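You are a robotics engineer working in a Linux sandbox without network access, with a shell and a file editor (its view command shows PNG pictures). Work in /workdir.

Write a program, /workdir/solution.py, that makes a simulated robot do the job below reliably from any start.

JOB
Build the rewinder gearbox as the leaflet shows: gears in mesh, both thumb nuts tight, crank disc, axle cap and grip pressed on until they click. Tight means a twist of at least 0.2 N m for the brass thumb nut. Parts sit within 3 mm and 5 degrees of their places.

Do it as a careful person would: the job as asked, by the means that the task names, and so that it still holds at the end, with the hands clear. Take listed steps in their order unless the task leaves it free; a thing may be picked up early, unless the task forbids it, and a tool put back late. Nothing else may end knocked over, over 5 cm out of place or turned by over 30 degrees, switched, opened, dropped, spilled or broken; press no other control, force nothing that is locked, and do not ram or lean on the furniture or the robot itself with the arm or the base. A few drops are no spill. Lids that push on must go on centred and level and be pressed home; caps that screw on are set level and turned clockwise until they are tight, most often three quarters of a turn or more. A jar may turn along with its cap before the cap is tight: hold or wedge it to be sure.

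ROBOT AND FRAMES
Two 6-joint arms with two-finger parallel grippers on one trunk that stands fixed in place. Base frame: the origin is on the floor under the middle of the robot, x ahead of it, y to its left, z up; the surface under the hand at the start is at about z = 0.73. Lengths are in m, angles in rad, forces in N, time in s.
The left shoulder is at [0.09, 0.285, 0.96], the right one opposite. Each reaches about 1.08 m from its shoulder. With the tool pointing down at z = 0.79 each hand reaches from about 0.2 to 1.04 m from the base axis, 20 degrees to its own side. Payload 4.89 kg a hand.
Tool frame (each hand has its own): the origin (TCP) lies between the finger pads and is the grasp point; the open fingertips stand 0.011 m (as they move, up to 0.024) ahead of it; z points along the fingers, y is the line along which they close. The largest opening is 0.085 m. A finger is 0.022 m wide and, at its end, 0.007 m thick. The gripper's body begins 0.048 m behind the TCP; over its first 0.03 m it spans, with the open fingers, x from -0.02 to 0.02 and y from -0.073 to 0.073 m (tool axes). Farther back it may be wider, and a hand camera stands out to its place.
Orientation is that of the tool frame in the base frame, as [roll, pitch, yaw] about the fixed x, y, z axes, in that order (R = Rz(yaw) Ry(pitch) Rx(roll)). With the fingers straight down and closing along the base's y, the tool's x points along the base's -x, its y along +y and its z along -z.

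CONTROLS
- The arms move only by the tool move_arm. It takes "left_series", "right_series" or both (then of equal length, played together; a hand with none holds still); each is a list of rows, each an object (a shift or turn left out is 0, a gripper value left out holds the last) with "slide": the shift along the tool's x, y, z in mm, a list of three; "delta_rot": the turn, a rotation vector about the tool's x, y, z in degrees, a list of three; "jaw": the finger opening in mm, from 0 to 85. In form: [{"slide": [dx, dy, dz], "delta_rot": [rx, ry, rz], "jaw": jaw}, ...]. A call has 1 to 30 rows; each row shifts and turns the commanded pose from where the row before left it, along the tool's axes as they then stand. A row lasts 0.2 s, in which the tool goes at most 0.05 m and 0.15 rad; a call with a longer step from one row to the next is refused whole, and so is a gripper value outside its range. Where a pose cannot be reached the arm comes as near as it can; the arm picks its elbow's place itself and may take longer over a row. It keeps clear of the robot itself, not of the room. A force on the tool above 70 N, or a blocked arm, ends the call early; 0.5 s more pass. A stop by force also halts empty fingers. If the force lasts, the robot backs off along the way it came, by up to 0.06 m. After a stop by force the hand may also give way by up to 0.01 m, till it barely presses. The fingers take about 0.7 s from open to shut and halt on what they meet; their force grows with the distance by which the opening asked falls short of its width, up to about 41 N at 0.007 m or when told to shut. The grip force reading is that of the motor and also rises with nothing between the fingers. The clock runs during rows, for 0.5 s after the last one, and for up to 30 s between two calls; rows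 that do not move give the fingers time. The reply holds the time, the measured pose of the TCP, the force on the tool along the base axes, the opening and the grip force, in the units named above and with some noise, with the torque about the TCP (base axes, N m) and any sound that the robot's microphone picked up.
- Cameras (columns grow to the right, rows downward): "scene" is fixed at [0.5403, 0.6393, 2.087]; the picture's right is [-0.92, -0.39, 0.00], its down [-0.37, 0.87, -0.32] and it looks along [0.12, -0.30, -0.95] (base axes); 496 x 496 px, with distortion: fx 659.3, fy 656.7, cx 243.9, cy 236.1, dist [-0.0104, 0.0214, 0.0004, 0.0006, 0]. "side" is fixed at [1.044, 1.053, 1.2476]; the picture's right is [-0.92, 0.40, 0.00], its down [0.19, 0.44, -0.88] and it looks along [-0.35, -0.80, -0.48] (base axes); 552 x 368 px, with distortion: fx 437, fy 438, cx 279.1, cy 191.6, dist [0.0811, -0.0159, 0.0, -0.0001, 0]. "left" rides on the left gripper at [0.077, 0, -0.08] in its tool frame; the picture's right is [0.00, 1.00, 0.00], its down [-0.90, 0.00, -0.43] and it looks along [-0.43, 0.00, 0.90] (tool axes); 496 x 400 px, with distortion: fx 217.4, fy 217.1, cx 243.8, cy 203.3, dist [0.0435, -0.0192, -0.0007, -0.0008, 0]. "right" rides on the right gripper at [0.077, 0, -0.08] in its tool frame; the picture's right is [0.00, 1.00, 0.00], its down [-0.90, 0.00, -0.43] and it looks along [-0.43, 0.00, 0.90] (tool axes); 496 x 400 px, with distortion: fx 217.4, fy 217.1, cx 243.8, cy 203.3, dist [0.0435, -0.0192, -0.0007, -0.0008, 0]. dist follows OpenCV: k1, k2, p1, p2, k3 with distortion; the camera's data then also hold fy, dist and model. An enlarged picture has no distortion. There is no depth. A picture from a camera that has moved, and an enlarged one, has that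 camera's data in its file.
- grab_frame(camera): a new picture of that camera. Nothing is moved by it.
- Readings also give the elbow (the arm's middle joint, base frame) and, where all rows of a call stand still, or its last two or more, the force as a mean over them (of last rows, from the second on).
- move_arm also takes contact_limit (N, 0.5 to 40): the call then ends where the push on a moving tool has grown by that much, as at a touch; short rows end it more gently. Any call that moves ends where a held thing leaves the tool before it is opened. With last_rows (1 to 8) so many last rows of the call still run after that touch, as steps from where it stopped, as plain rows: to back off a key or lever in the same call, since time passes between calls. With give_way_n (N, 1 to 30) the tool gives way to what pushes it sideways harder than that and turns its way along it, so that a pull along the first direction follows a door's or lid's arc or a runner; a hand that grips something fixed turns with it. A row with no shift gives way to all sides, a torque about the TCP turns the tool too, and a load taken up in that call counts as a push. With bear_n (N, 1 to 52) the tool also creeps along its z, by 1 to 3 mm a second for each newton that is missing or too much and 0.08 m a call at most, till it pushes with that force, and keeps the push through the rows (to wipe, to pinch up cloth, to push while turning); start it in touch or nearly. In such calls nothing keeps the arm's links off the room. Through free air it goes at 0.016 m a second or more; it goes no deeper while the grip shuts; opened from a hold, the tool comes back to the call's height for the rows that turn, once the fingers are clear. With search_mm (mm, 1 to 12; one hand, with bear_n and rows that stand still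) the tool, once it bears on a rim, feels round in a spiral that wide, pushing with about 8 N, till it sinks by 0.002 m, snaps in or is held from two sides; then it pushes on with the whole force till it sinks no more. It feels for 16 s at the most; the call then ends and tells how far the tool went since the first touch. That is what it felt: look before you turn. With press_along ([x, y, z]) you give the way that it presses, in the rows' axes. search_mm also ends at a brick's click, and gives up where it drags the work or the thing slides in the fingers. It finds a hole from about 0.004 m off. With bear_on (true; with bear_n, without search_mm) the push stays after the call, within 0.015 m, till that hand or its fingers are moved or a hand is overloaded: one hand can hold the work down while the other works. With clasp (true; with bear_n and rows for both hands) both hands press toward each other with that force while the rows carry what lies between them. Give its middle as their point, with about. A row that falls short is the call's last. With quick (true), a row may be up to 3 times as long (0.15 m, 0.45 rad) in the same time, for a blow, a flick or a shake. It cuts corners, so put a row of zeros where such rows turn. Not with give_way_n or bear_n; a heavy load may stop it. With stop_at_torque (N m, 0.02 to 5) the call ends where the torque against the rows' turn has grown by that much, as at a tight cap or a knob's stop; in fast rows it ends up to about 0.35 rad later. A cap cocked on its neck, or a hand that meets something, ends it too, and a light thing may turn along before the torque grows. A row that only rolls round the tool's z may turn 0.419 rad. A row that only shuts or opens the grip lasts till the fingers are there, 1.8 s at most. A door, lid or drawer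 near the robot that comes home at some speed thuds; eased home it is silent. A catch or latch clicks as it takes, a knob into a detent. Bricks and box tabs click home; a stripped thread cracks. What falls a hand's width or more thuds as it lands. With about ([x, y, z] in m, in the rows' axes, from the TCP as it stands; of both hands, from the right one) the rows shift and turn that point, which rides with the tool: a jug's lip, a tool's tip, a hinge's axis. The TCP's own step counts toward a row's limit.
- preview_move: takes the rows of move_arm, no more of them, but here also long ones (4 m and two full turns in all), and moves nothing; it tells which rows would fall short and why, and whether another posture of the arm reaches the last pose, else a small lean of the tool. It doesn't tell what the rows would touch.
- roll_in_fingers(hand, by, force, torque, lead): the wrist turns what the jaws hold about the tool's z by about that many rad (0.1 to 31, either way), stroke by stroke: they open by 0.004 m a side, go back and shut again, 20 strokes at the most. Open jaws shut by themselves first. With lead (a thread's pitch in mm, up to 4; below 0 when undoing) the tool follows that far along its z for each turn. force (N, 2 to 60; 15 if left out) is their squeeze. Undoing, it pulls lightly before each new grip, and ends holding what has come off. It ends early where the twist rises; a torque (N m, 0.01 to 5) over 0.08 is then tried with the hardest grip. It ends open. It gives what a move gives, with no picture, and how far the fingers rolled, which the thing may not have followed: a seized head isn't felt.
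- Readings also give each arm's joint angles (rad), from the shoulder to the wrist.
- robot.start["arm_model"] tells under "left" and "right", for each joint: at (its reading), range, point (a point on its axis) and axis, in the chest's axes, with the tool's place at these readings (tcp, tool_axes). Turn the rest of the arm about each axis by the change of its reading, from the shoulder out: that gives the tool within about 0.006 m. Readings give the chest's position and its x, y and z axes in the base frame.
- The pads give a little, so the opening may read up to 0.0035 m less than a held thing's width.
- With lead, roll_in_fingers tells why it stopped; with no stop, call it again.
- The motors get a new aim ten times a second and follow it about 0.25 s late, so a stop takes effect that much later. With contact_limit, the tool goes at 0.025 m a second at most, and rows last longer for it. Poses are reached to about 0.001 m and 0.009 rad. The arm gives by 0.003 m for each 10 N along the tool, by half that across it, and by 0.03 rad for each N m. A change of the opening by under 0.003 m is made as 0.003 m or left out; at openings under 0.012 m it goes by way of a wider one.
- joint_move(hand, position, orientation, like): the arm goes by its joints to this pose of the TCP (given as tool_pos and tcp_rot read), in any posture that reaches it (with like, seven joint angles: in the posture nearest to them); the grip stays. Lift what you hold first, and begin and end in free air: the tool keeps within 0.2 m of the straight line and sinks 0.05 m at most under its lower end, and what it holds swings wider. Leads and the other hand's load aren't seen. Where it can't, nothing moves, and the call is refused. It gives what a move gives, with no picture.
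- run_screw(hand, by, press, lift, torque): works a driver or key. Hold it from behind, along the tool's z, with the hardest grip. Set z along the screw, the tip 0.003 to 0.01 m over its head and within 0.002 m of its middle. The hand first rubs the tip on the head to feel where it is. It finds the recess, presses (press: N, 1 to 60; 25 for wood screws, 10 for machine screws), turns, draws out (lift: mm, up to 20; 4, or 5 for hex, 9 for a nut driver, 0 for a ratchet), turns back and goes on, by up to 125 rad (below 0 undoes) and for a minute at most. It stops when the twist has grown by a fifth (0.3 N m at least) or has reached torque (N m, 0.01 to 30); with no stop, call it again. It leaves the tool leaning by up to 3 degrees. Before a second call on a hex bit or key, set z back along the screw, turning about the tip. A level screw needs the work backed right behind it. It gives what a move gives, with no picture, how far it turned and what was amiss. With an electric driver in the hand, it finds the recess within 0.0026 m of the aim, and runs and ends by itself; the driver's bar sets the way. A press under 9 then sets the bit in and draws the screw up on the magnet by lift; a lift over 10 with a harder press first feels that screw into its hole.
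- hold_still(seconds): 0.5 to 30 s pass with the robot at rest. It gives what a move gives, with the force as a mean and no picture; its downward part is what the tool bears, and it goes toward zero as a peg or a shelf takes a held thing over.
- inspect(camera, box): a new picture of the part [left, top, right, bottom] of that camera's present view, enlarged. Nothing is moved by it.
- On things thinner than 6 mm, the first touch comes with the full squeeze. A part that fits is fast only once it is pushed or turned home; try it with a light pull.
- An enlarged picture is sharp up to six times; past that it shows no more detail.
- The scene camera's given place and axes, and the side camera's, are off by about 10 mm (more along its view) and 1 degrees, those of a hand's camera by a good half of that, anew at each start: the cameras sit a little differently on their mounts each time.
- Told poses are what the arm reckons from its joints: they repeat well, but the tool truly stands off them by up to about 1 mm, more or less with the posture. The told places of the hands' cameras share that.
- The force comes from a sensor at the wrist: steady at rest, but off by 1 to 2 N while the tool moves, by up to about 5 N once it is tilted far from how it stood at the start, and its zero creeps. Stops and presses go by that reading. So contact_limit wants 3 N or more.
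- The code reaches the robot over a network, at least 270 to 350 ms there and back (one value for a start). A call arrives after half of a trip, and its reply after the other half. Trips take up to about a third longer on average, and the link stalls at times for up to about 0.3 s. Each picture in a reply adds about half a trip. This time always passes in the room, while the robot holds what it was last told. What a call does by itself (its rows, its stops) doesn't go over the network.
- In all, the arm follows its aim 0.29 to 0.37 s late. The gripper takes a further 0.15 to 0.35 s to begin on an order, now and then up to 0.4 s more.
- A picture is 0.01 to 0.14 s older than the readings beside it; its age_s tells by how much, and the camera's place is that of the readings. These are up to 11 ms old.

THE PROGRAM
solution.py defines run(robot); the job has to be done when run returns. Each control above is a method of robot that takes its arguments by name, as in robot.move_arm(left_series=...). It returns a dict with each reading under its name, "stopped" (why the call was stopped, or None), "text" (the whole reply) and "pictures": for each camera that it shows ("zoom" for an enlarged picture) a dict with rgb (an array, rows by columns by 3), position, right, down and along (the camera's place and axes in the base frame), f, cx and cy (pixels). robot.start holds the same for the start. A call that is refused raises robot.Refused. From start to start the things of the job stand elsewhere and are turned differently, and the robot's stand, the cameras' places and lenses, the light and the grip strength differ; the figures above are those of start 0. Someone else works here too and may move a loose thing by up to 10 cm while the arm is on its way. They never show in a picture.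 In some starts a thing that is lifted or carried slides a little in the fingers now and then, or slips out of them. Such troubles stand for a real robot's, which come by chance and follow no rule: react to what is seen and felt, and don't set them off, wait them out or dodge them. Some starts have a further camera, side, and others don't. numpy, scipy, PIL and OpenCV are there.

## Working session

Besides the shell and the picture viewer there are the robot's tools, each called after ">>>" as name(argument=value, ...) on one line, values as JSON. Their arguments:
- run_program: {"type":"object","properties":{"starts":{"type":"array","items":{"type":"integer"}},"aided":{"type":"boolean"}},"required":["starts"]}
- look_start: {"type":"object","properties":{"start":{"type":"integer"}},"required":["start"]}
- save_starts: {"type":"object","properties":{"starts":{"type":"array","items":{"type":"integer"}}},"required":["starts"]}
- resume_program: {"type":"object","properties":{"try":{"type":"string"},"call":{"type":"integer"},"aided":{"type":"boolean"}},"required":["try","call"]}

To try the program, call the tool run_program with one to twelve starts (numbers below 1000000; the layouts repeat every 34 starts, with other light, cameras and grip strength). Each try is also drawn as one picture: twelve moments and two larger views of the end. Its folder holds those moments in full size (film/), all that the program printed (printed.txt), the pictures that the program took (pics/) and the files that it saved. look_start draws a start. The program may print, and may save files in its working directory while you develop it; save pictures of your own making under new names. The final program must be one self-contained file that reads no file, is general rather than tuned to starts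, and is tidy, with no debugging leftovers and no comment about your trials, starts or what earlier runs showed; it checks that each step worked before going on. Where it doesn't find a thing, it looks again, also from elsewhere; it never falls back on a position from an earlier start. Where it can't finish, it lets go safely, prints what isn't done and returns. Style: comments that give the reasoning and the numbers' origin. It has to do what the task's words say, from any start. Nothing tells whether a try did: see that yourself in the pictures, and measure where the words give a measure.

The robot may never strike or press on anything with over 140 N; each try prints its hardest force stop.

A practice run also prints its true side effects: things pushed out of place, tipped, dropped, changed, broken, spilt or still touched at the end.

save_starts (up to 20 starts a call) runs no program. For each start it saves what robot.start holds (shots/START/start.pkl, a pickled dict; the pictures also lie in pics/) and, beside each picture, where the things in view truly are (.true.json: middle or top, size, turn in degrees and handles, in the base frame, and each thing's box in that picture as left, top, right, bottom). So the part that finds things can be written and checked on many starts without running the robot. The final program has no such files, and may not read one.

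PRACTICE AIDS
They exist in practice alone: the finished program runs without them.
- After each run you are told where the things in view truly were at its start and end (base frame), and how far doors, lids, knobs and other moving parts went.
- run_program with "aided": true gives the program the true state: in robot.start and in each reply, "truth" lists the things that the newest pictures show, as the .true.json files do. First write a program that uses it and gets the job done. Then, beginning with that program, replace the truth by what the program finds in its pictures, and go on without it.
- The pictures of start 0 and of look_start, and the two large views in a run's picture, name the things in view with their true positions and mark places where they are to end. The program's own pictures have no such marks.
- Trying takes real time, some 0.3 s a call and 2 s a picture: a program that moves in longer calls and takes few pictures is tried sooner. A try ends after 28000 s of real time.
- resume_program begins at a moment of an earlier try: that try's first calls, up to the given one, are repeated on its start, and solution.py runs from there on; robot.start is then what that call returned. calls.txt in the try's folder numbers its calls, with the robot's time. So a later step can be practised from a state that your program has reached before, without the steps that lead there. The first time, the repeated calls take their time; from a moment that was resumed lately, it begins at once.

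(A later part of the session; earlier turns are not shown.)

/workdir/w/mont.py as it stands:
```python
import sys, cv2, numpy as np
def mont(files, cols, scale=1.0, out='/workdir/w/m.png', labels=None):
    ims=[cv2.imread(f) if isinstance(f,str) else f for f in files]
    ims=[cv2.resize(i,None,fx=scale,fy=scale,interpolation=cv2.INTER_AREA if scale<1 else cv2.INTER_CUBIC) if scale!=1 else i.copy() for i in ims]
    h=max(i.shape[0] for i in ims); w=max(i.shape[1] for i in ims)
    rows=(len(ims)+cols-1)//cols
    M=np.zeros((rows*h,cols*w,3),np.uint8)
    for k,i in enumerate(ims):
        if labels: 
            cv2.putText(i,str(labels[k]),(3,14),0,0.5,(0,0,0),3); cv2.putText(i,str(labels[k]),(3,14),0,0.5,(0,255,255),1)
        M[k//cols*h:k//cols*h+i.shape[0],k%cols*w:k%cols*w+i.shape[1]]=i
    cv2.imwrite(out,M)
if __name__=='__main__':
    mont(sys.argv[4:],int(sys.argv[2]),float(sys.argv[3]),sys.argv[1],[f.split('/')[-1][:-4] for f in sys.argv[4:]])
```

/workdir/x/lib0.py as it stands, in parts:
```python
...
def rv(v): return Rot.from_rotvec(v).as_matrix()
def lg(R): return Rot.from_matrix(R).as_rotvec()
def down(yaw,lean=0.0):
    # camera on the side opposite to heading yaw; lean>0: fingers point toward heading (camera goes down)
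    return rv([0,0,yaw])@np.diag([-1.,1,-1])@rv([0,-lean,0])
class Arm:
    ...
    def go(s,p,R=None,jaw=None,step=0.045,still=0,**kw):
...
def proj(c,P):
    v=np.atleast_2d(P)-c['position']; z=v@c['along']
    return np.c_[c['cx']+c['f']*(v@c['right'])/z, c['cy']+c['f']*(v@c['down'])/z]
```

```bash
cd /workdir; cat > w/a1.py <<'E'
import sys; sys.path.insert(0,'x')
from lib0 import *
log=pickle.load(open('runs/005_start25/log.pkl','rb'))
cv2.imwrite('w/m.png',log[0][5]['rgb'][...,::-1])
P0=None
for cp,cR,p,R,q,c in log:
    im=c['rgb'].astype(float)
    s=np.clip(np.minimum(im[...,0],im[...,1])-im[...,2]-40,0,40)
    n,l,st,ce=cv2.connectedComponentsWithStats((s>20).astype(np.uint8)); k=1+st[1:,4].argmax()
    m=cv2.dilate((l==k).astype(np.uint8),np.ones((5,5)))*s
    yy,xx=np.mgrid[:s.shape[0],:s.shape[1]]; u=(m*xx).sum()/m.sum(); v=(m*yy).sum()/m.sum()
    d=c['along']+c['right']*(u-c['cx'])/c['f']+c['down']*(v-c['cy'])/c['f']
    P=c['position']+d*(0.75-c['position'][2])/d[2]
    if P0 is None: P0=P; c0=cp
    Rc=np.c_[c['right'],c['down'],c['along']]; Rt=Rc@np.array([[0,-0.9026,-0.4305],[1,0,0],[0,-0.4305,0.9026]]).T
    pt=c['position']-Rt@[0.077,0,-0.08]
    print(np.round(cR.T@(cp-c0)*1000,2),np.round(cR.T@(p-c0)*1000,2),np.round(cR.T@(pt-c0)*1000,2),np.round(lg(cR.T@Rt)*1000,1),q[[0,1,3,4,5,6]],'%.1f %.1f'%(u,v),np.round(cR.T@(P-P0)*1000,2)[:2])
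E
python3 w/a1.py
```

```text
[0. 0. 0.] [-0.81  0.71 -0.4 ] [-1.07  0.74  0.09] [-2.  -1.4 -3. ] [ 0.009  0.705  1.346  2.053  1.569 -0.773] 357.3 73.0 [0. 0.]
[ 0.25  0.   -0.  ] [-0.11  0.71 -0.4 ] [-0.51  0.6   0.19] [-2.  -1.4 -3. ] [ 0.007  0.703  1.349  2.054  1.569 -0.773] 156.9 233.4 [-29.83 -34.56]
[ 0.5  0.  -0. ] [-0.25  0.57 -0.3 ] [-0.51  0.6   0.19] [-2.  -1.4 -3. ] [ 0.007  0.703  1.349  2.053  1.569 -0.773] 357.7 76.6 [-0.04 -0.06]
[ 0.75  0.   -0.  ] [-0.25  0.57 -0.3 ] [-0.51  0.6   0.19] [-2.  -1.4 -3. ] [ 0.007  0.703  1.349  2.053  1.569 -0.773] 357.6 76.5 [-0.03 -0.07]
[ 1.  0. -0.] [ 0.39  0.64 -0.7 ] [0.19 0.42 0.08] [-1.9 -1.5 -2.7] [ 0.007  0.703  1.351  2.054  1.569 -0.775] 358.0 80.0 [-0.01 -0.15]
[ 1.25  0.   -0.  ] [ 0.25  0.49 -0.5 ] [0.2  0.43 0.08] [-2.  -1.5 -2.7] [ 0.007  0.703  1.351  2.054  1.569 -0.775] 357.9 79.9 [ 0.02 -0.15]
[ 1.5  0.  -0. ] [ 0.25  0.49 -0.5 ] [0.19 0.42 0.18] [-1.9 -1.5 -2.7] [ 0.007  0.703  1.351  2.054  1.569 -0.775] 358.0 80.0 [ 0.02 -0.15]
[ 1.75  0.   -0.  ] [ 1.02  0.57 -0.6 ] [0.76 0.28 0.18] [-1.9 -1.5 -2.7] [ 0.007  0.702  1.353  2.056  1.569 -0.775] 358.3 83.3 [ 0.01 -0.22]
[ 2.  0. -0.] [ 0.88  0.42 -0.5 ] [0.77 0.43 0.18] [-2.  -1.5 -2.7] [ 0.007  0.702  1.353  2.056  1.569 -0.775] 358.2 83.3 [ 0.02 -0.09]
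[ 1.75  0.   -0.  ] [ 0.88  0.42 -0.5 ] [0.76 0.42 0.18] [-1.9 -1.5 -2.7] [ 0.007  0.702  1.353  2.056  1.569 -0.775] 358.2 83.3 [ 0.01 -0.1 ]
[ 1.5  0.  -0. ] [ 0.88  0.42 -0.5 ] [0.76 0.42 0.18] [-1.9 -1.5 -2.7] [ 0.007  0.702  1.353  2.056  1.569 -0.775] 358.1 83.2 [ 0.02 -0.11]
[ 1.25  0.   -0.  ] [ 0.88  0.42 -0.5 ] [0.76 0.42 0.18] [-1.9 -1.5 -2.7] [ 0.007  0.702  1.353  2.056  1.569 -0.775] 358.2 83.3 [ 0.01 -0.09]
[ 1.  0. -0.] [ 0.88  0.42 -0.5 ] [0.76 0.42 0.18] [-1.9 -1.5 -2.7] [ 0.007  0.702  1.353  2.056  1.569 -0.775] 358.1 83.2 [ 0.02 -0.11]
[ 0.75  0.   -0.  ] [-0.25  0.28 -0.2 ] [-0.23  0.28  0.18] [-1.9 -1.5 -2.7] [ 0.009  0.703  1.349  2.054  1.569 -0.773] 358.9 77.7 [ 0.03 -0.17]
[ 0.75  0.25 -0.  ] [-0.25  0.28 -0.2 ] [-0.23  0.28  0.18] [-1.9 -1.5 -2.7] [ 0.007  0.703  1.349  2.054  1.569 -0.773] 358.7 77.7 [ 0.03 -0.2 ]
[ 0.75  0.5  -0.  ] [-0.25  0.28 -0.2 ] [-0.23  0.28  0.18] [-1.9 -1.5 -2.7] [ 0.007  0.703  1.349  2.054  1.569 -0.773] 358.7 77.7 [ 0.02 -0.2 ]
[ 0.75  0.75 -0.  ] [-0.25  0.28 -0.2 ] [-0.23  0.28  0.18] [-1.9 -1.5 -2.7] [ 0.007  0.703  1.349  2.054  1.569 -0.773] 358.8 77.6 [ 0.03 -0.18]
[ 0.75  1.   -0.  ] [-0.25  1.27 -0.2 ] [-0.24  1.27  0.18] [-1.8 -1.6 -2.7] [ 0.007  0.705  1.347  2.053  1.569 -0.775] 352.9 77.5 [ 0.03 -0.2 ]
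[ 0.75  1.25 -0.  ] [-0.25  1.27 -0.2 ] [-0.24  1.27  0.18] [-1.8 -1.6 -2.7] [ 0.007  0.705  1.347  2.053  1.569 -0.775] 352.9 77.4 [ 0.05 -0.21]
[ 0.75  1.5  -0.  ] [-0.25  1.27 -0.2 ] [-0.24  1.27  0.18] [-1.8 -1.6 -2.7] [ 0.007  0.705  1.347  2.053  1.569 -0.775] 352.9 77.4 [ 0.06 -0.19]
[ 0.75  1.75 -0.  ] [-0.25  1.27 -0.2 ] [-0.24  1.27  0.18] [-1.8 -1.6 -2.7] [ 0.007  0.705  1.347  2.053  1.569 -0.775] 352.9 77.4 [ 0.05 -0.2 ]
[ 0.75  2.   -0.  ] [-0.25  1.27 -0.2 ] [-0.24  1.27  0.18] [-1.8 -1.6 -2.7] [ 0.007  0.705  1.347  2.053  1.569 -0.775] 352.9 77.6 [ 0.03 -0.19]
[ 0.75  2.25 -0.  ] [-0.25  2.26 -0.2 ] [-0.38  2.12  0.16] [-1.9 -1.7 -2.7] [ 0.005  0.707  1.346  2.053  1.569 -0.775] 347.1 77.3 [-0.09 -0.32]
[ 0.75  2.   -0.  ] [-0.25  2.26 -0.2 ] [-0.46  2.05  0.16] [-1.9 -1.7 -2.7] [ 0.005  0.707  1.346  2.053  1.569 -0.775] 347.3 77.3 [-0.15 -0.35]
[ 0.75  1.75 -0.  ] [-0.25  2.26 -0.2 ] [-0.38  2.13  0.16] [-1.9 -1.7 -2.7] [ 0.005  0.707  1.346  2.053  1.569 -0.775] 147.0 233.5 [-29.75 -34.81]
[ 0.75  1.5  -0.  ] [-0.39  1.27 -0.4 ] [-0.33  1.3   0.22] [-1.7 -1.  -3. ] [ 0.007  0.705  1.347  2.053  1.569 -0.775] 353.2 77.2 [ 0.1  -0.13]
[ 0.75  1.25 -0.  ] [-0.39  1.27 -0.4 ] [-0.32  1.3   0.33] [-1.7 -1.  -3. ] [ 0.007  0.705  1.347  2.053  1.569 -0.775] 353.2 77.4 [ 0.12 -0.14]
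[ 0.75  1.   -0.  ] [-0.39  1.27 -0.4 ] [-0.33  1.3   0.33] [-1.7 -1.  -3. ] [ 0.007  0.705  1.347  2.053  1.569 -0.775] 353.2 77.3 [ 0.11 -0.14]
[0.75 1.   0.25] [-0.39  1.27 -0.4 ] [-0.33  1.3   0.33] [-1.7 -1.  -3. ] [ 0.007  0.705  1.347  2.053  1.569 -0.775] 353.2 77.3 [ 0.11 -0.14]
[0.75 1.   0.5 ] [-0.39  1.27 -0.4 ] [-0.33  1.3   0.33] [-1.7 -1.  -3. ] [ 0.007  0.705  1.347  2.053  1.569 -0.775] 152.6 234.0 [-29.64 -34.64]
[0.75 1.   0.75] [-0.25  1.13  0.7 ] [-0.31  1.09  1.08] [-2.1 -1.7 -2.8] [ 0.007  0.705  1.347  2.054  1.569 -0.775] 353.8 79.4 [-0.05 -0.26]
[0.75 1.   1.  ] [-0.25  1.13  0.7 ] [-0.31  1.09  1.08] [-2.1 -1.7 -2.8] [ 0.007  0.705  1.347  2.054  1.569 -0.775] 353.7 79.2 [-0.02 -0.29]
[0.75 1.   1.25] [-0.25  1.13  0.7 ] [-0.31  1.09  1.08] [-2.1 -1.7 -2.8] [ 0.007  0.705  1.347  2.054  1.569 -0.775] 353.9 79.3 [-0.03 -0.25]
[0.75 1.   1.5 ] [-0.25  1.13  0.7 ] [-0.31  1.09  1.08] [-2.1 -1.7 -2.8] [ 0.007  0.705  1.347  2.054  1.569 -0.775] 353.8 79.2 [-0.02 -0.27]
[0.75 1.   1.75] [-0.25  1.13  0.7 ] [-0.31  1.09  1.08] [-2.1 -1.7 -2.8] [ 0.007  0.705  1.347  2.054  1.569 -0.775] 353.7 79.3 [-0.03 -0.28]
[0.75 1.   2.  ] [-0.25  1.13  1.8 ] [-0.29  0.97  1.88] [-2.  -1.5 -3.1] [ 0.007  0.707  1.349  2.058  1.569 -0.775] 354.4 81.3 [-0.04 -0.37]
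[0.75 1.   2.25] [-0.25  1.13  1.8 ] [-0.3   0.96  1.88] [-1.9 -1.5 -3.1] [ 0.007  0.707  1.349  2.058  1.569 -0.775] 354.3 81.2 [-0.04 -0.39]
[0.75 1.   2.  ] [-0.25  1.13  1.8 ] [-0.3   0.96  1.88] [-1.9 -1.5 -3.1] [ 0.007  0.707  1.349  2.058  1.569 -0.775] 354.5 81.1 [-0.02 -0.37]
[0.75 1.   1.75] [-0.25  1.13  1.8 ] [-0.3   0.96  1.78] [-2.  -1.5 -3.1] [ 0.007  0.707  1.349  2.058  1.569 -0.775] 354.4 81.2 [-0.07 -0.38]
[0.75 1.   1.5 ] [-0.32  1.2   0.8 ] [-0.09  1.31  0.98] [-2.1 -1.5 -3. ] [ 0.007  0.705  1.347  2.054  1.569 -0.775] 353.9 79.1 [ 0.22 -0.03]
[0.75 1.   1.25] [-0.39  1.27  0.8 ] [-0.09  1.31  0.98] [-2.  -1.5 -3. ] [ 0.007  0.705  1.347  2.054  1.569 -0.775] 353.9 79.1 [ 0.21 -0.03]
[0.75 1.   1.  ] [-0.39  1.27  0.8 ] [-0.08  1.32  0.98] [-2.1 -1.5 -3. ] [ 0.007  0.705  1.347  2.054  1.569 -0.775] 354.0 79.1 [ 0.22 -0.01]
```

View /workdir/w/m.png

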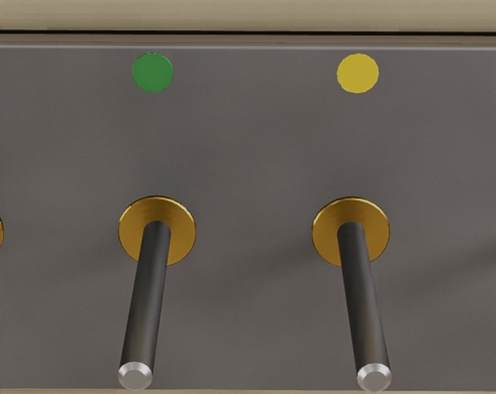

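```bash
cd /workdir; cat > w/a2.py <<'E'
import sys; sys.path.insert(0,'x'); sys.path.insert(0,'w')
from lib0 import *
from mont import mont
import json
ims=[];lab=[]
ex=np.array([-1,-1,0])/2**.5; ey=np.array([1,-1,0])/2**.5
for s in [0,1,2,9,10,14,16,20,23,24,28,30]:
    d=pickle.load(open(f'shots/{s}/start.pkl','rb')); c=d['pictures']['scene']
    th=json.load(open(f'shots/{s}/pics/000_scene.true.json'))['things']
    o=np.array(th[10]['centre']); o[2]=0.742
    X,Y=np.meshgrid(np.arange(-0.5,0.5,0.002),np.arange(0.45,-0.2,-0.002))
    P=o+X[...,None]*ex+Y[...,None]*ey
    uv=proj(c,P.reshape(-1,3)).reshape(X.shape+(2,)).astype(np.float32)
    im=cv2.remap(c['rgb'][...,::-1].copy(),uv[...,0],uv[...,1],cv2.INTER_LINEAR)
    for x in range(0,500,50): cv2.line(im,(x,0),(x,4),(0,0,255))
    for y in range(25,325,50): cv2.line(im,(0,y),(4,y),(0,0,255))
    ims.append(im); lab.append(s)
mont(ims,4,1,'w/m.png',lab)
E
python3 w/a2.py
```

```text
(no output)
```

View /workdir/w/m.png

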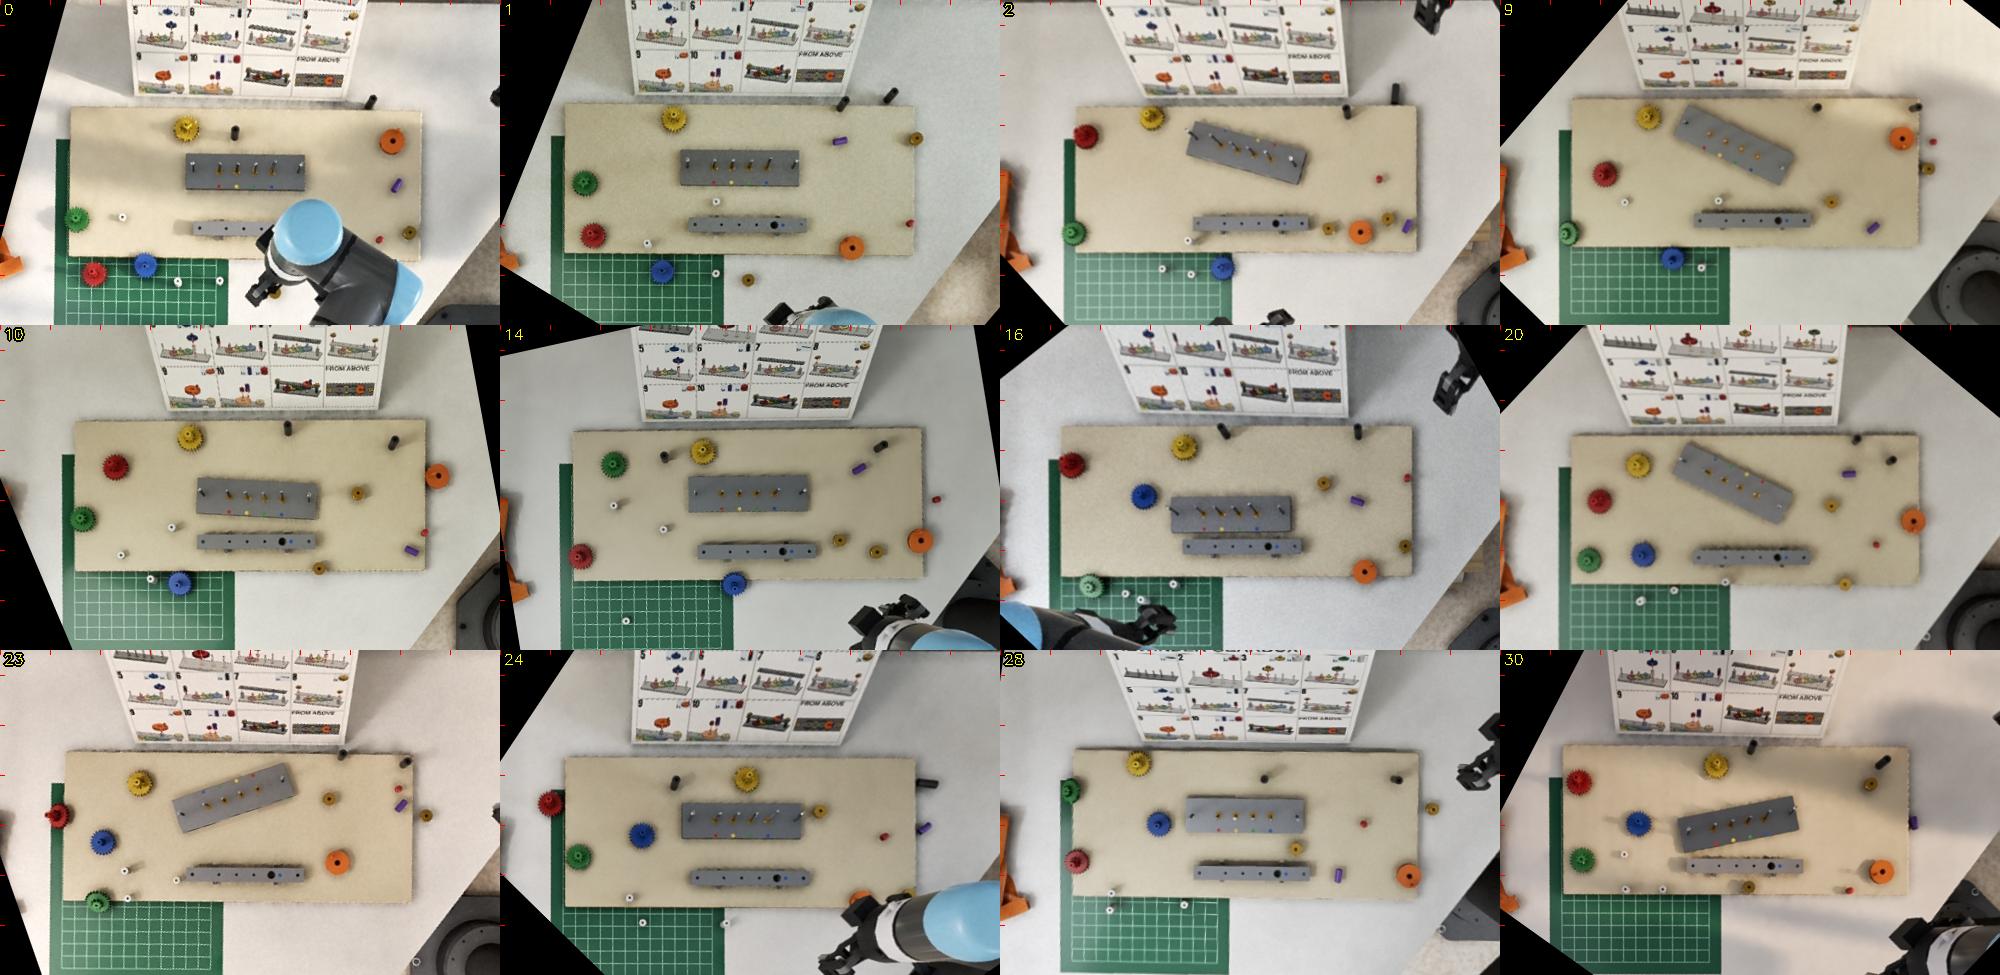

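```bash
cd /workdir; cat >> x/lib0.py <<'E'
O=np.array([0.06,0.42,0.96])
def reach(p,R):
    z=R[:,2]; w=p-0.242*z-O
    al=np.arctan2(w[1],w[0])+np.arcsin(0.134/np.hypot(w[0],w[1]))
    n=np.array([-np.sin(al),np.cos(al),0]); u=np.cross(z,n); u/=np.linalg.norm(u)
    c=w-0.1*u
    return np.hypot(c[0]*np.cos(al)+c[1]*np.sin(al),c[2]), np.arctan2(np.cross(-R[:,0],u)@z,-R[:,0]@u), al
CAM=np.array([0.077,0,-0.08]); CR=np.array([[0,-0.9026,-0.4305],[1,0,0],[0,-0.4305,0.9026]])
def zoom(robot,a,P,rad,tag=None,log=None):
    Rc=a.R@CR
    c=dict(position=a.p+a.R@CAM,right=Rc[:,0],down=Rc[:,1],along=Rc[:,2],f=217.4,cx=243.8,cy=203.3)
    u=proj(c,P)[0]; half=max(33,217.4*rad/((P-c['position'])@c['along']))
    box=[max(0,u[0]-half*1.25),max(0,u[1]-half),min(496,u[0]+half*1.25),min(400,u[1]+half)]
    d=robot.inspect(camera='left',box=[float(b) for b in box])
    z=d['pictures']['zoom']
    if log is not None: log.append(dict(tag=tag,cam=z,P=np.array(P),p=a.p.copy(),R=a.R.copy(),truth=d.get('truth')))
    return z
def goq(a,p,R,**kw):
    # turn in pieces so that the wrist stays within its range
    q0=reach(a.cp,a.cR)[1]; q1=reach(p,R)[1]
    if abs(q1-q0)>2.5:
        Rm=a.cR@rv([0,0,-(q1-q0)/2]); a.go((a.cp+p)/2,Rm)
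    return a.go(p,R,**kw)
E
cat x/lib0.py > solution.py; cat >> solution.py <<'E'
def run(robot):
    a=Arm(robot); log=[]
    print(reach(a.p,a.R),a.q)
    T=robot.start['truth']
    B=np.array(T[0]['centre']); B[2]=0.75
    az=reach(B,down(0))[2]
    a.go(B+[0,0,0.22],down(az))
    for yaw,lean,h in ((0,0,.12),(-1.3,0,.12),(-2.6,0,.12),(-2.6,-.4,.12),(-1.3,-.4,.13),(0,-.4,.12),(0,.3,.14),(1.3,0,.12),(2.6,0,.12),(2.6,-.4,.12),(1.3,.3,.14),(0,0,.18)):
        R=down(az+yaw,lean); p=B-R@[0,0,h]
        if reach(p,R)[0]>0.81: print('skip',yaw,lean); continue
        goq(a,p,R,still=2); print(yaw,lean,reach(a.p,a.R),a.q,(a.p-a.cp)*1000)
        zoom(robot,a,B+[0,0,0.02],0.11,'base',log)
    ex=np.array([-1,-1,0])/2**.5
    for x in (-0.09,-0.03,0.03,0.09):
        R=down(-np.pi/4,0.25); P=B+ex*x+[0,0,0.03]; goq(a,P-R@[0,0,0.09],R,still=2); zoom(robot,a,P,0.05,'pins',log)
        zoom(robot,a,P+[0,0,0.02],0.02,'pins',log)
    for i,t in enumerate(T[1:],1):
        P=np.array(t['centre']); az=reach(P,down(0))[2]
        r=0.13 if 'bridge' in t['name'] else max(t['size'])*0.62+0.008
        a.go(np.r_[a.cp[:2],0.9]) if reach(np.r_[a.cp[:2],0.9],a.cR)[0]<0.8 else None
        first=True
        for yaw,lean in ((-1.2,-0.2),(0,0.3),(1.2,0)):
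            R=down(az+yaw,lean); h=0.14 if 'bridge' in t['name'] else 0.085
            for k in range(20):
                Rk=rv(np.array([np.sin(az),-np.cos(az),0])*0.05*k)@R; p=P-Rk@[0,0,h]
                if reach(p,Rk)[0]<0.8: break
            p[2]=max(p[2],0.85)
            if first: goq(a,np.r_[p[:2],0.9],Rk); first=False
            goq(a,p,Rk,still=2,jaw=85)
            zoom(robot,a,P,r,i,log)
    pickle.dump(log,open('log.pkl','wb'))
E
```

```text
(no output)
```

>>> run_program(starts=[6,33], aided=true)

```text
start 6: the program crashed; ended at 262 s after 141 calls; force stops 0; side effects: none; picture: runs/006_start6/film.png
truly, at the start (base frame, m): gearbox base middle [0.73, 0.33, 0.777], turned -135.0 degrees; train gear middle [0.946, 0.44, 0.76], turned -12.0 degrees; short gear spacer middle [0.776, 0.537, 0.746], turned 14.0 degrees; train gear middle [0.89, 0.369, 0.755], turned -148.0 degrees; medium gear spacer middle [0.763, 0.65, 0.739], turned 47.0 degrees; train gear middle [0.903, 0.599, 0.75], turned -25.0 degrees; tall gear spacer middle [0.787, 0.622, 0.755], turned 19.0 degrees; train gear middle [0.655, 0.547, 0.743], turned 89.0 degrees; gearbox pillar middle [0.828, 0.257, 0.761], turned 154.0 degrees; gearbox pillar middle [0.622, 0.07, 0.761], turned -113.0 degrees; gearbox bridge middle [0.639, 0.401, 0.754], turned -135.0 degrees; brass thumb nut middle [0.602, 0.206, 0.748], turned -99.0 degrees; brass thumb nut middle [0.513, 0.086, 0.748], turned -13.0 degrees; crank disc middle [0.411, 0.235, 0.756], turned -66.0 degrees; axle cap middle [0.463, 0.114, 0.749], turned -139.0 degrees; crank grip middle [0.486, 0.247, 0.748], turned -157.0 degrees
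truly, at the end (base frame, m): gearbox base middle [0.73, 0.33, 0.777], turned -135.0 degrees; train gear middle [0.946, 0.44, 0.76], turned -12.0 degrees; short gear spacer middle [0.776, 0.537, 0.746], turned 14.0 degrees; train gear middle [0.89, 0.369, 0.755], turned -148.0 degrees; medium gear spacer middle [0.763, 0.65, 0.739], turned 47.0 degrees; train gear middle [0.903, 0.599, 0.75], turned -25.0 degrees; tall gear spacer middle [0.787, 0.622, 0.755], turned 19.0 degrees; train gear middle [0.655, 0.547, 0.743], turned 89.0 degrees; gearbox pillar middle [0.828, 0.257, 0.761], turned 154.0 degrees; gearbox pillar middle [0.622, 0.07, 0.761], turned -113.0 degrees; gearbox bridge middle [0.639, 0.401, 0.754], turned -135.0 degrees; brass thumb nut middle [0.602, 0.206, 0.748], turned -99.0 degrees; brass thumb nut middle [0.513, 0.086, 0.748], turned -13.0 degrees; crank disc middle [0.411, 0.235, 0.756], turned -66.0 degrees; axle cap middle [0.463, 0.114, 0.749], turned -139.0 degrees; crank grip middle [0.486, 0.247, 0.748], turned -157.0 degrees
 0.4 -0.5  0.1]
-2.6 0 (np.float64(0.5836199995316579), np.float64(-2.597432387951302), np.float64(0.06483855655482751)) [-0.065  0.569  0.     1.553  2.121  1.571 -2.597] [-0.  -0.7  0.3]
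-2.6 -0.4 (np.float64(0.4776078114849728), np.float64(-2.50797989557139), np.float64(-0.06666923934269786)) [ 0.066  0.487  0.     1.895  2.702  1.819 -2.508] [-0.4337 -0.1216 -0.0273]
-1.3 -0.4 (np.float64(0.6593642745062331), np.float64(-1.0746894764895822), np.float64(-0.12725293669827897)) [ 0.127  0.737  0.     1.264  1.813  1.927 -1.073] [-0.7302 -0.32   -0.0379]
0 -0.4 (np.float64(0.7322012127663657), np.float64(0.0019385239233374227), np.float64(0.0644816981850755)) [-0.065  0.906  0.     0.922  1.422  1.574  0.002] [ 0.5716 -0.3825 -0.3273]
0 0.3 (np.float64(0.4709760465705399), np.float64(0.0007765140432341019), np.float64(0.0657803372475021)) [-0.066  0.401  0.     1.915  2.615  1.571  0.   ] [-0.6173 -0.2709 -0.3471]
1.3 0 (np.float64(0.5821972537906197), np.float64(1.297552043531156), np.float64(0.0670433732656383)) [-0.066  0.569  0.     1.557  2.126  1.569  1.299] [-0.2  0.1  0. ]
2.6 0 (np.float64(0.5821419298251308), np.float64(2.5989983423838945), np.float64(0.066594801904796)) [-0.066  0.567  0.     1.557  2.128  1.571  2.599] [-0.2  0.   0. ]
2.6 -0.4 (np.float64(0.4435731850390422), np.float64(2.505219532424256), np.float64(0.20063829528957056)) [-0.201  0.424  0.     1.997  2.738  1.326  2.505] [-0.1556 -0.2956  0.0727]
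1.3 0.3 (np.float64(0.5845638073042478), np.float64(1.4645654363550051), np.float64(-0.10221820978216628)) [0.103 0.574 0.    1.548 2.152 1.869 1.464] [-0.0866 -0.4917 -0.3471]
0 0 (np.float64(0.60045191609679), np.float64(-0.0027089393824644573), np.float64(0.06530159497783039)) [-0.065  0.503  0.     1.492  1.997  1.573 -0.003] [-0.2 -0.1 -0.4]
Traceback (most recent call last):
  File "solution.py", line 89, in run
    zoom(robot,a,P,r,i,log)
    ~~~~^^^^^^^^^^^^^^^^^^^
  File "solution.py", line 50, in zoom
    d=robot.inspect(camera='left',box=[float(b) for b in box])
Refused: -139.00283110890842 is not a number from 0 to 400

start 33: the program ran to its end; ended at 278 s after 156 calls; force stops 0; side effects: none; picture: runs/006_start33/film.png
truly, at the start (base frame, m): gearbox base middle [0.801, 0.33, 0.777], turned -135.0 degrees; train gear middle [0.997, 0.652, 0.755], turned 42.0 degrees; short gear spacer middle [0.725, 0.557, 0.734], turned 163.0 degrees; train gear middle [0.901, 0.305, 0.755], turned -59.0 degrees; medium gear spacer middle [0.851, 0.533, 0.751], turned 108.0 degrees; train gear middle [1.02, 0.564, 0.75], turned -124.0 degrees; tall gear spacer middle [0.76, 0.551, 0.737], turned 46.0 degrees; train gear middle [0.817, 0.64, 0.743], turned 173.0 degrees; gearbox pillar middle [0.851, 0.226, 0.761], turned -137.0 degrees; gearbox pillar middle [0.725, 0.054, 0.749], turned 131.0 degrees; gearbox bridge middle [0.709, 0.401, 0.754], turned -135.0 degrees; brass thumb nut middle [0.578, 0.317, 0.748], turned 162.0 degrees; brass thumb nut middle [0.429, 0.19, 0.739], turned -73.0 degrees; crank disc middle [0.593, 0.209, 0.756], turned -123.0 degrees; axle cap middle [0.549, 0.102, 0.749], turned -45.0 degrees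; crank grip middle [0.647, 0.138, 0.748], turned 61.0 degrees
truly, at the end (base frame, m): gearbox base middle [0.801, 0.33, 0.777], turned -135.0 degrees; train gear middle [0.997, 0.652, 0.755], turned 42.0 degrees; short gear spacer middle [0.725, 0.557, 0.734], turned 163.0 degrees; train gear middle [0.901, 0.305, 0.755], turned -59.0 degrees; medium gear spacer middle [0.851, 0.533, 0.751], turned 108.0 degrees; train gear middle [1.02, 0.564, 0.75], turned -124.0 degrees; tall gear spacer middle [0.76, 0.551, 0.737], turned 46.0 degrees; train gear middle [0.817, 0.64, 0.743], turned 173.0 degrees; gearbox pillar middle [0.851, 0.226, 0.761], turned -137.0 degrees; gearbox pillar middle [0.725, 0.054, 0.749], turned 131.0 degrees; gearbox bridge middle [0.709, 0.401, 0.754], turned -135.0 degrees; brass thumb nut middle [0.578, 0.317, 0.748], turned 162.0 degrees; brass thumb nut middle [0.429, 0.19, 0.739], turned -73.0 degrees; crank disc middle [0.593, 0.209, 0.756], turned -123.0 degrees; axle cap middle [0.549, 0.102, 0.749], turned -45.0 degrees; crank grip middle [0.647, 0.138, 0.748], turned 61.0 degrees
(np.float64(0.4864473666927211), np.float64(-0.44343969676021827), np.float64(0.4440322822884786)) [-0.443 -0.115  0.     1.868  1.752  1.571 -0.443]
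0 0 (np.float64(0.652792178979954), np.float64(0.0021287696027201533), np.float64(0.05746389772520169)) [-0.058  0.721  0.     1.292  2.012  1.574  0.002] [ 0.4 -0.7 -0.5]
-1.3 0 (np.float64(0.6520941707194613), np.float64(-1.3001385451845038), np.float64(0.05954903772243397)) [-0.059  0.719  0.     1.295  2.016  1.571 -1.3  ] [ 0.4 -0.4 -0.1]
-2.6 0 (np.float64(0.6528225153208572), np.float64(-2.6014353419861305), np.float64(0.059843208098028025)) [-0.059  0.721  0.     1.292  2.011  1.569 -2.601] [ 0.4 -0.4 -0.1]
-2.6 -0.4 (np.float64(0.5459151080283915), np.float64(-2.524360871044969), np.float64(-0.05655958982852616)) [ 0.056  0.607  0.     1.679  2.611  1.808 -2.524] [-0.2642 -0.367  -0.0273]
-1.3 -0.4 (np.float64(0.7259300878631505), np.float64(-1.0930091581870065), np.float64(-0.11700362104274017)) [ 0.117  0.906  0.     0.955  1.679  1.929 -1.093] [-0.4249 -0.3142  0.6621]
0 -0.4 (np.float64(0.8003504384434789), np.float64(7.9601401317544e-05), np.float64(0.05750623054320134)) [-0.058  1.171  0.     0.405  1.178  1.574  0.   ] [ 0.2529 -0.7849  0.1727]
0 0.3 (np.float64(0.540369845422454), np.float64(-0.0022686897413090987), np.float64(0.05996740215395521)) [-0.059  0.534  0.     1.696  2.531  1.569 -0.002] [-0.2007 -0.3344 -0.0471]
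1.3 0 (np.float64(0.6543288655241638), np.float64(1.2986982136982206), np.float64(0.05791547254755493)) [-0.058  0.723  0.     1.286  2.002  1.574  1.299] [ 0.  -0.3  0.4]
2.6 0 (np.float64(0.6535238346472986), np.float64(2.595746407318665), np.float64(0.058850950130486634)) [-0.059  0.721  0.     1.288  2.005  1.571  2.595] [ 0.  -0.4  0.3]
2.6 -0.4 (np.float64(0.5151924263330673), np.float64(2.5191083622992023), np.float64(0.1788818581233974)) [-0.18   0.552  0.     1.778  2.651  1.326  2.519] [-0.093  -0.6603  0.2727]
1.3 0.3 (np.float64(0.6508460285757517), np.float64(1.4407182308978002), np.float64(-0.09133783521397093)) [0.091 0.716 0.    1.299 2.053 1.868 1.442] [ 0.0717 -0.3462  0.4529]
0 0 (np.float64(0.6680502686306737), np.float64(-0.0012503090865244677), np.float64(0.05884296672445498)) [-0.058  0.663  0.     1.229  1.894  1.573  0.   ] [-0.1 -0.2  0.1]
```

```bash
cd /workdir; ls runs; head -14 runs/*_start6/printed.txt
```

```text
003_start25
004_start25
005_start25
006_start33
006_start6
(np.float64(0.48357432581164395), np.float64(-0.4647990908356116), np.float64(0.4652064040023667)) [-0.466 -0.182  0.     1.876  1.695  1.571 -0.466]
0 0 (np.float64(0.5831358417025383), np.float64(-0.0004207181871614871), np.float64(0.06501337170306862)) [-0.065  0.569  0.     1.555  2.124  1.571 -0.002] [ 0.3 -0.5 -0.1]
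-1.3 0 (np.float64(0.5833985674049468), np.float64(-1.300870244698723), np.float64(0.06527754597399824)) [-0.066  0.569  0.     1.553  2.122  1.569 -1.3  ] [ 0.4 -0.5  0.1]
-2.6 0 (np.float64(0.5836199995316579), np.float64(-2.597432387951302), np.float64(0.06483855655482751)) [-0.065  0.569  0.     1.553  2.121  1.571 -2.597] [-0.  -0.7  0.3]
-2.6 -0.4 (np.float64(0.4776078114849728), np.float64(-2.50797989557139), np.float64(-0.06666923934269786)) [ 0.066  0.487  0.     1.895  2.702  1.819 -2.508] [-0.4337 -0.1216 -0.0273]
-1.3 -0.4 (np.float64(0.6593642745062331), np.float64(-1.0746894764895822), np.float64(-0.12725293669827897)) [ 0.127  0.737  0.     1.264  1.813  1.927 -1.073] [-0.7302 -0.32   -0.0379]
0 -0.4 (np.float64(0.7322012127663657), np.float64(0.0019385239233374227), np.float64(0.0644816981850755)) [-0.065  0.906  0.     0.922  1.422  1.574  0.002] [ 0.5716 -0.3825 -0.3273]
0 0.3 (np.float64(0.4709760465705399), np.float64(0.0007765140432341019), np.float64(0.0657803372475021)) [-0.066  0.401  0.     1.915  2.615  1.571  0.   ] [-0.6173 -0.2709 -0.3471]
1.3 0 (np.float64(0.5821972537906197), np.float64(1.297552043531156), np.float64(0.0670433732656383)) [-0.066  0.569  0.     1.557  2.126  1.569  1.299] [-0.2  0.1  0. ]
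2.6 0 (np.float64(0.5821419298251308), np.float64(2.5989983423838945), np.float64(0.066594801904796)) [-0.066  0.567  0.     1.557  2.128  1.571  2.599] [-0.2  0.   0. ]
2.6 -0.4 (np.float64(0.4435731850390422), np.float64(2.505219532424256), np.float64(0.20063829528957056)) [-0.201  0.424  0.     1.997  2.738  1.326  2.505] [-0.1556 -0.2956  0.0727]
1.3 0.3 (np.float64(0.5845638073042478), np.float64(1.4645654363550051), np.float64(-0.10221820978216628)) [0.103 0.574 0.    1.548 2.152 1.869 1.464] [-0.0866 -0.4917 -0.3471]
0 0 (np.float64(0.60045191609679), np.float64(-0.0027089393824644573), np.float64(0.06530159497783039)) [-0.065  0.503  0.     1.492  1.997  1.573 -0.003] [-0.2 -0.1 -0.4]
Traceback (most recent call last):
```

```bash
cd /workdir; tail -8 runs/006_start6/calls.txt; for f in $(ls runs/006_start6/pics/*zoom.json | tail -3); do cat $f; echo; done; cat > w/a3.py <<'E'
import sys; sys.path.insert(0,'x'); sys.path.insert(0,'w')
from lib0 import *
from mont import mont
log=pickle.load(open('runs/006_start33/log.pkl','rb'))
L=[l for l in log if not isinstance(l['tag'],str)]
mont([l['cam']['rgb'][...,::-1].copy() for l in L[:24]],6,0.66,'w/m.png',[l['tag'] for l in L[:24]])
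mont([l['cam']['rgb'][...,::-1].copy() for l in L[24:]],6,0.66,'w/m2.png',[l['tag'] for l in L[24:]])
L=[l for l in log if isinstance(l['tag'],str)]
mont([l['cam']['rgb'][...,::-1].copy() for l in L],5,0.8,'w/m3.png',[l['tag'] for l in L])
E
python3 w/a3.py
```

```text
133 245.9 s inspect
134 247.5 s move_arm
135 251.7 s move_arm
136 253.5 s move_arm
137 253.9 s inspect
138 257.5 s move_arm
139 257.9 s inspect
140 261.3 s move_arm
{"position": [0.4483, 0.1539, 0.9157], "right": [-0.1604, 0.9869, -0.0179], "down": [0.7486, 0.1334, 0.6495], "along": [0.6433, 0.0908, -0.7602], "f": 1314.2, "cx": 836.0, "cy": 754.7, "age_s": 0.103}
{"position": [0.5408, 0.3856, 0.9611], "right": [0.887, -0.404, 0.2236], "down": [-0.4351, -0.8933, 0.1124], "along": [0.1543, -0.1969, -0.9682], "f": 1123.5, "cx": 775.3, "cy": -644.0, "age_s": 0.085}
{"position": [0.4514, 0.4333, 0.8983], "right": [0.6806, 0.7059, 0.1961], "down": [0.3363, -0.5389, 0.7724], "along": [0.6509, -0.4597, -0.6041], "f": 810.0, "cx": 953.4, "cy": 284.1, "age_s": 0.111}
```

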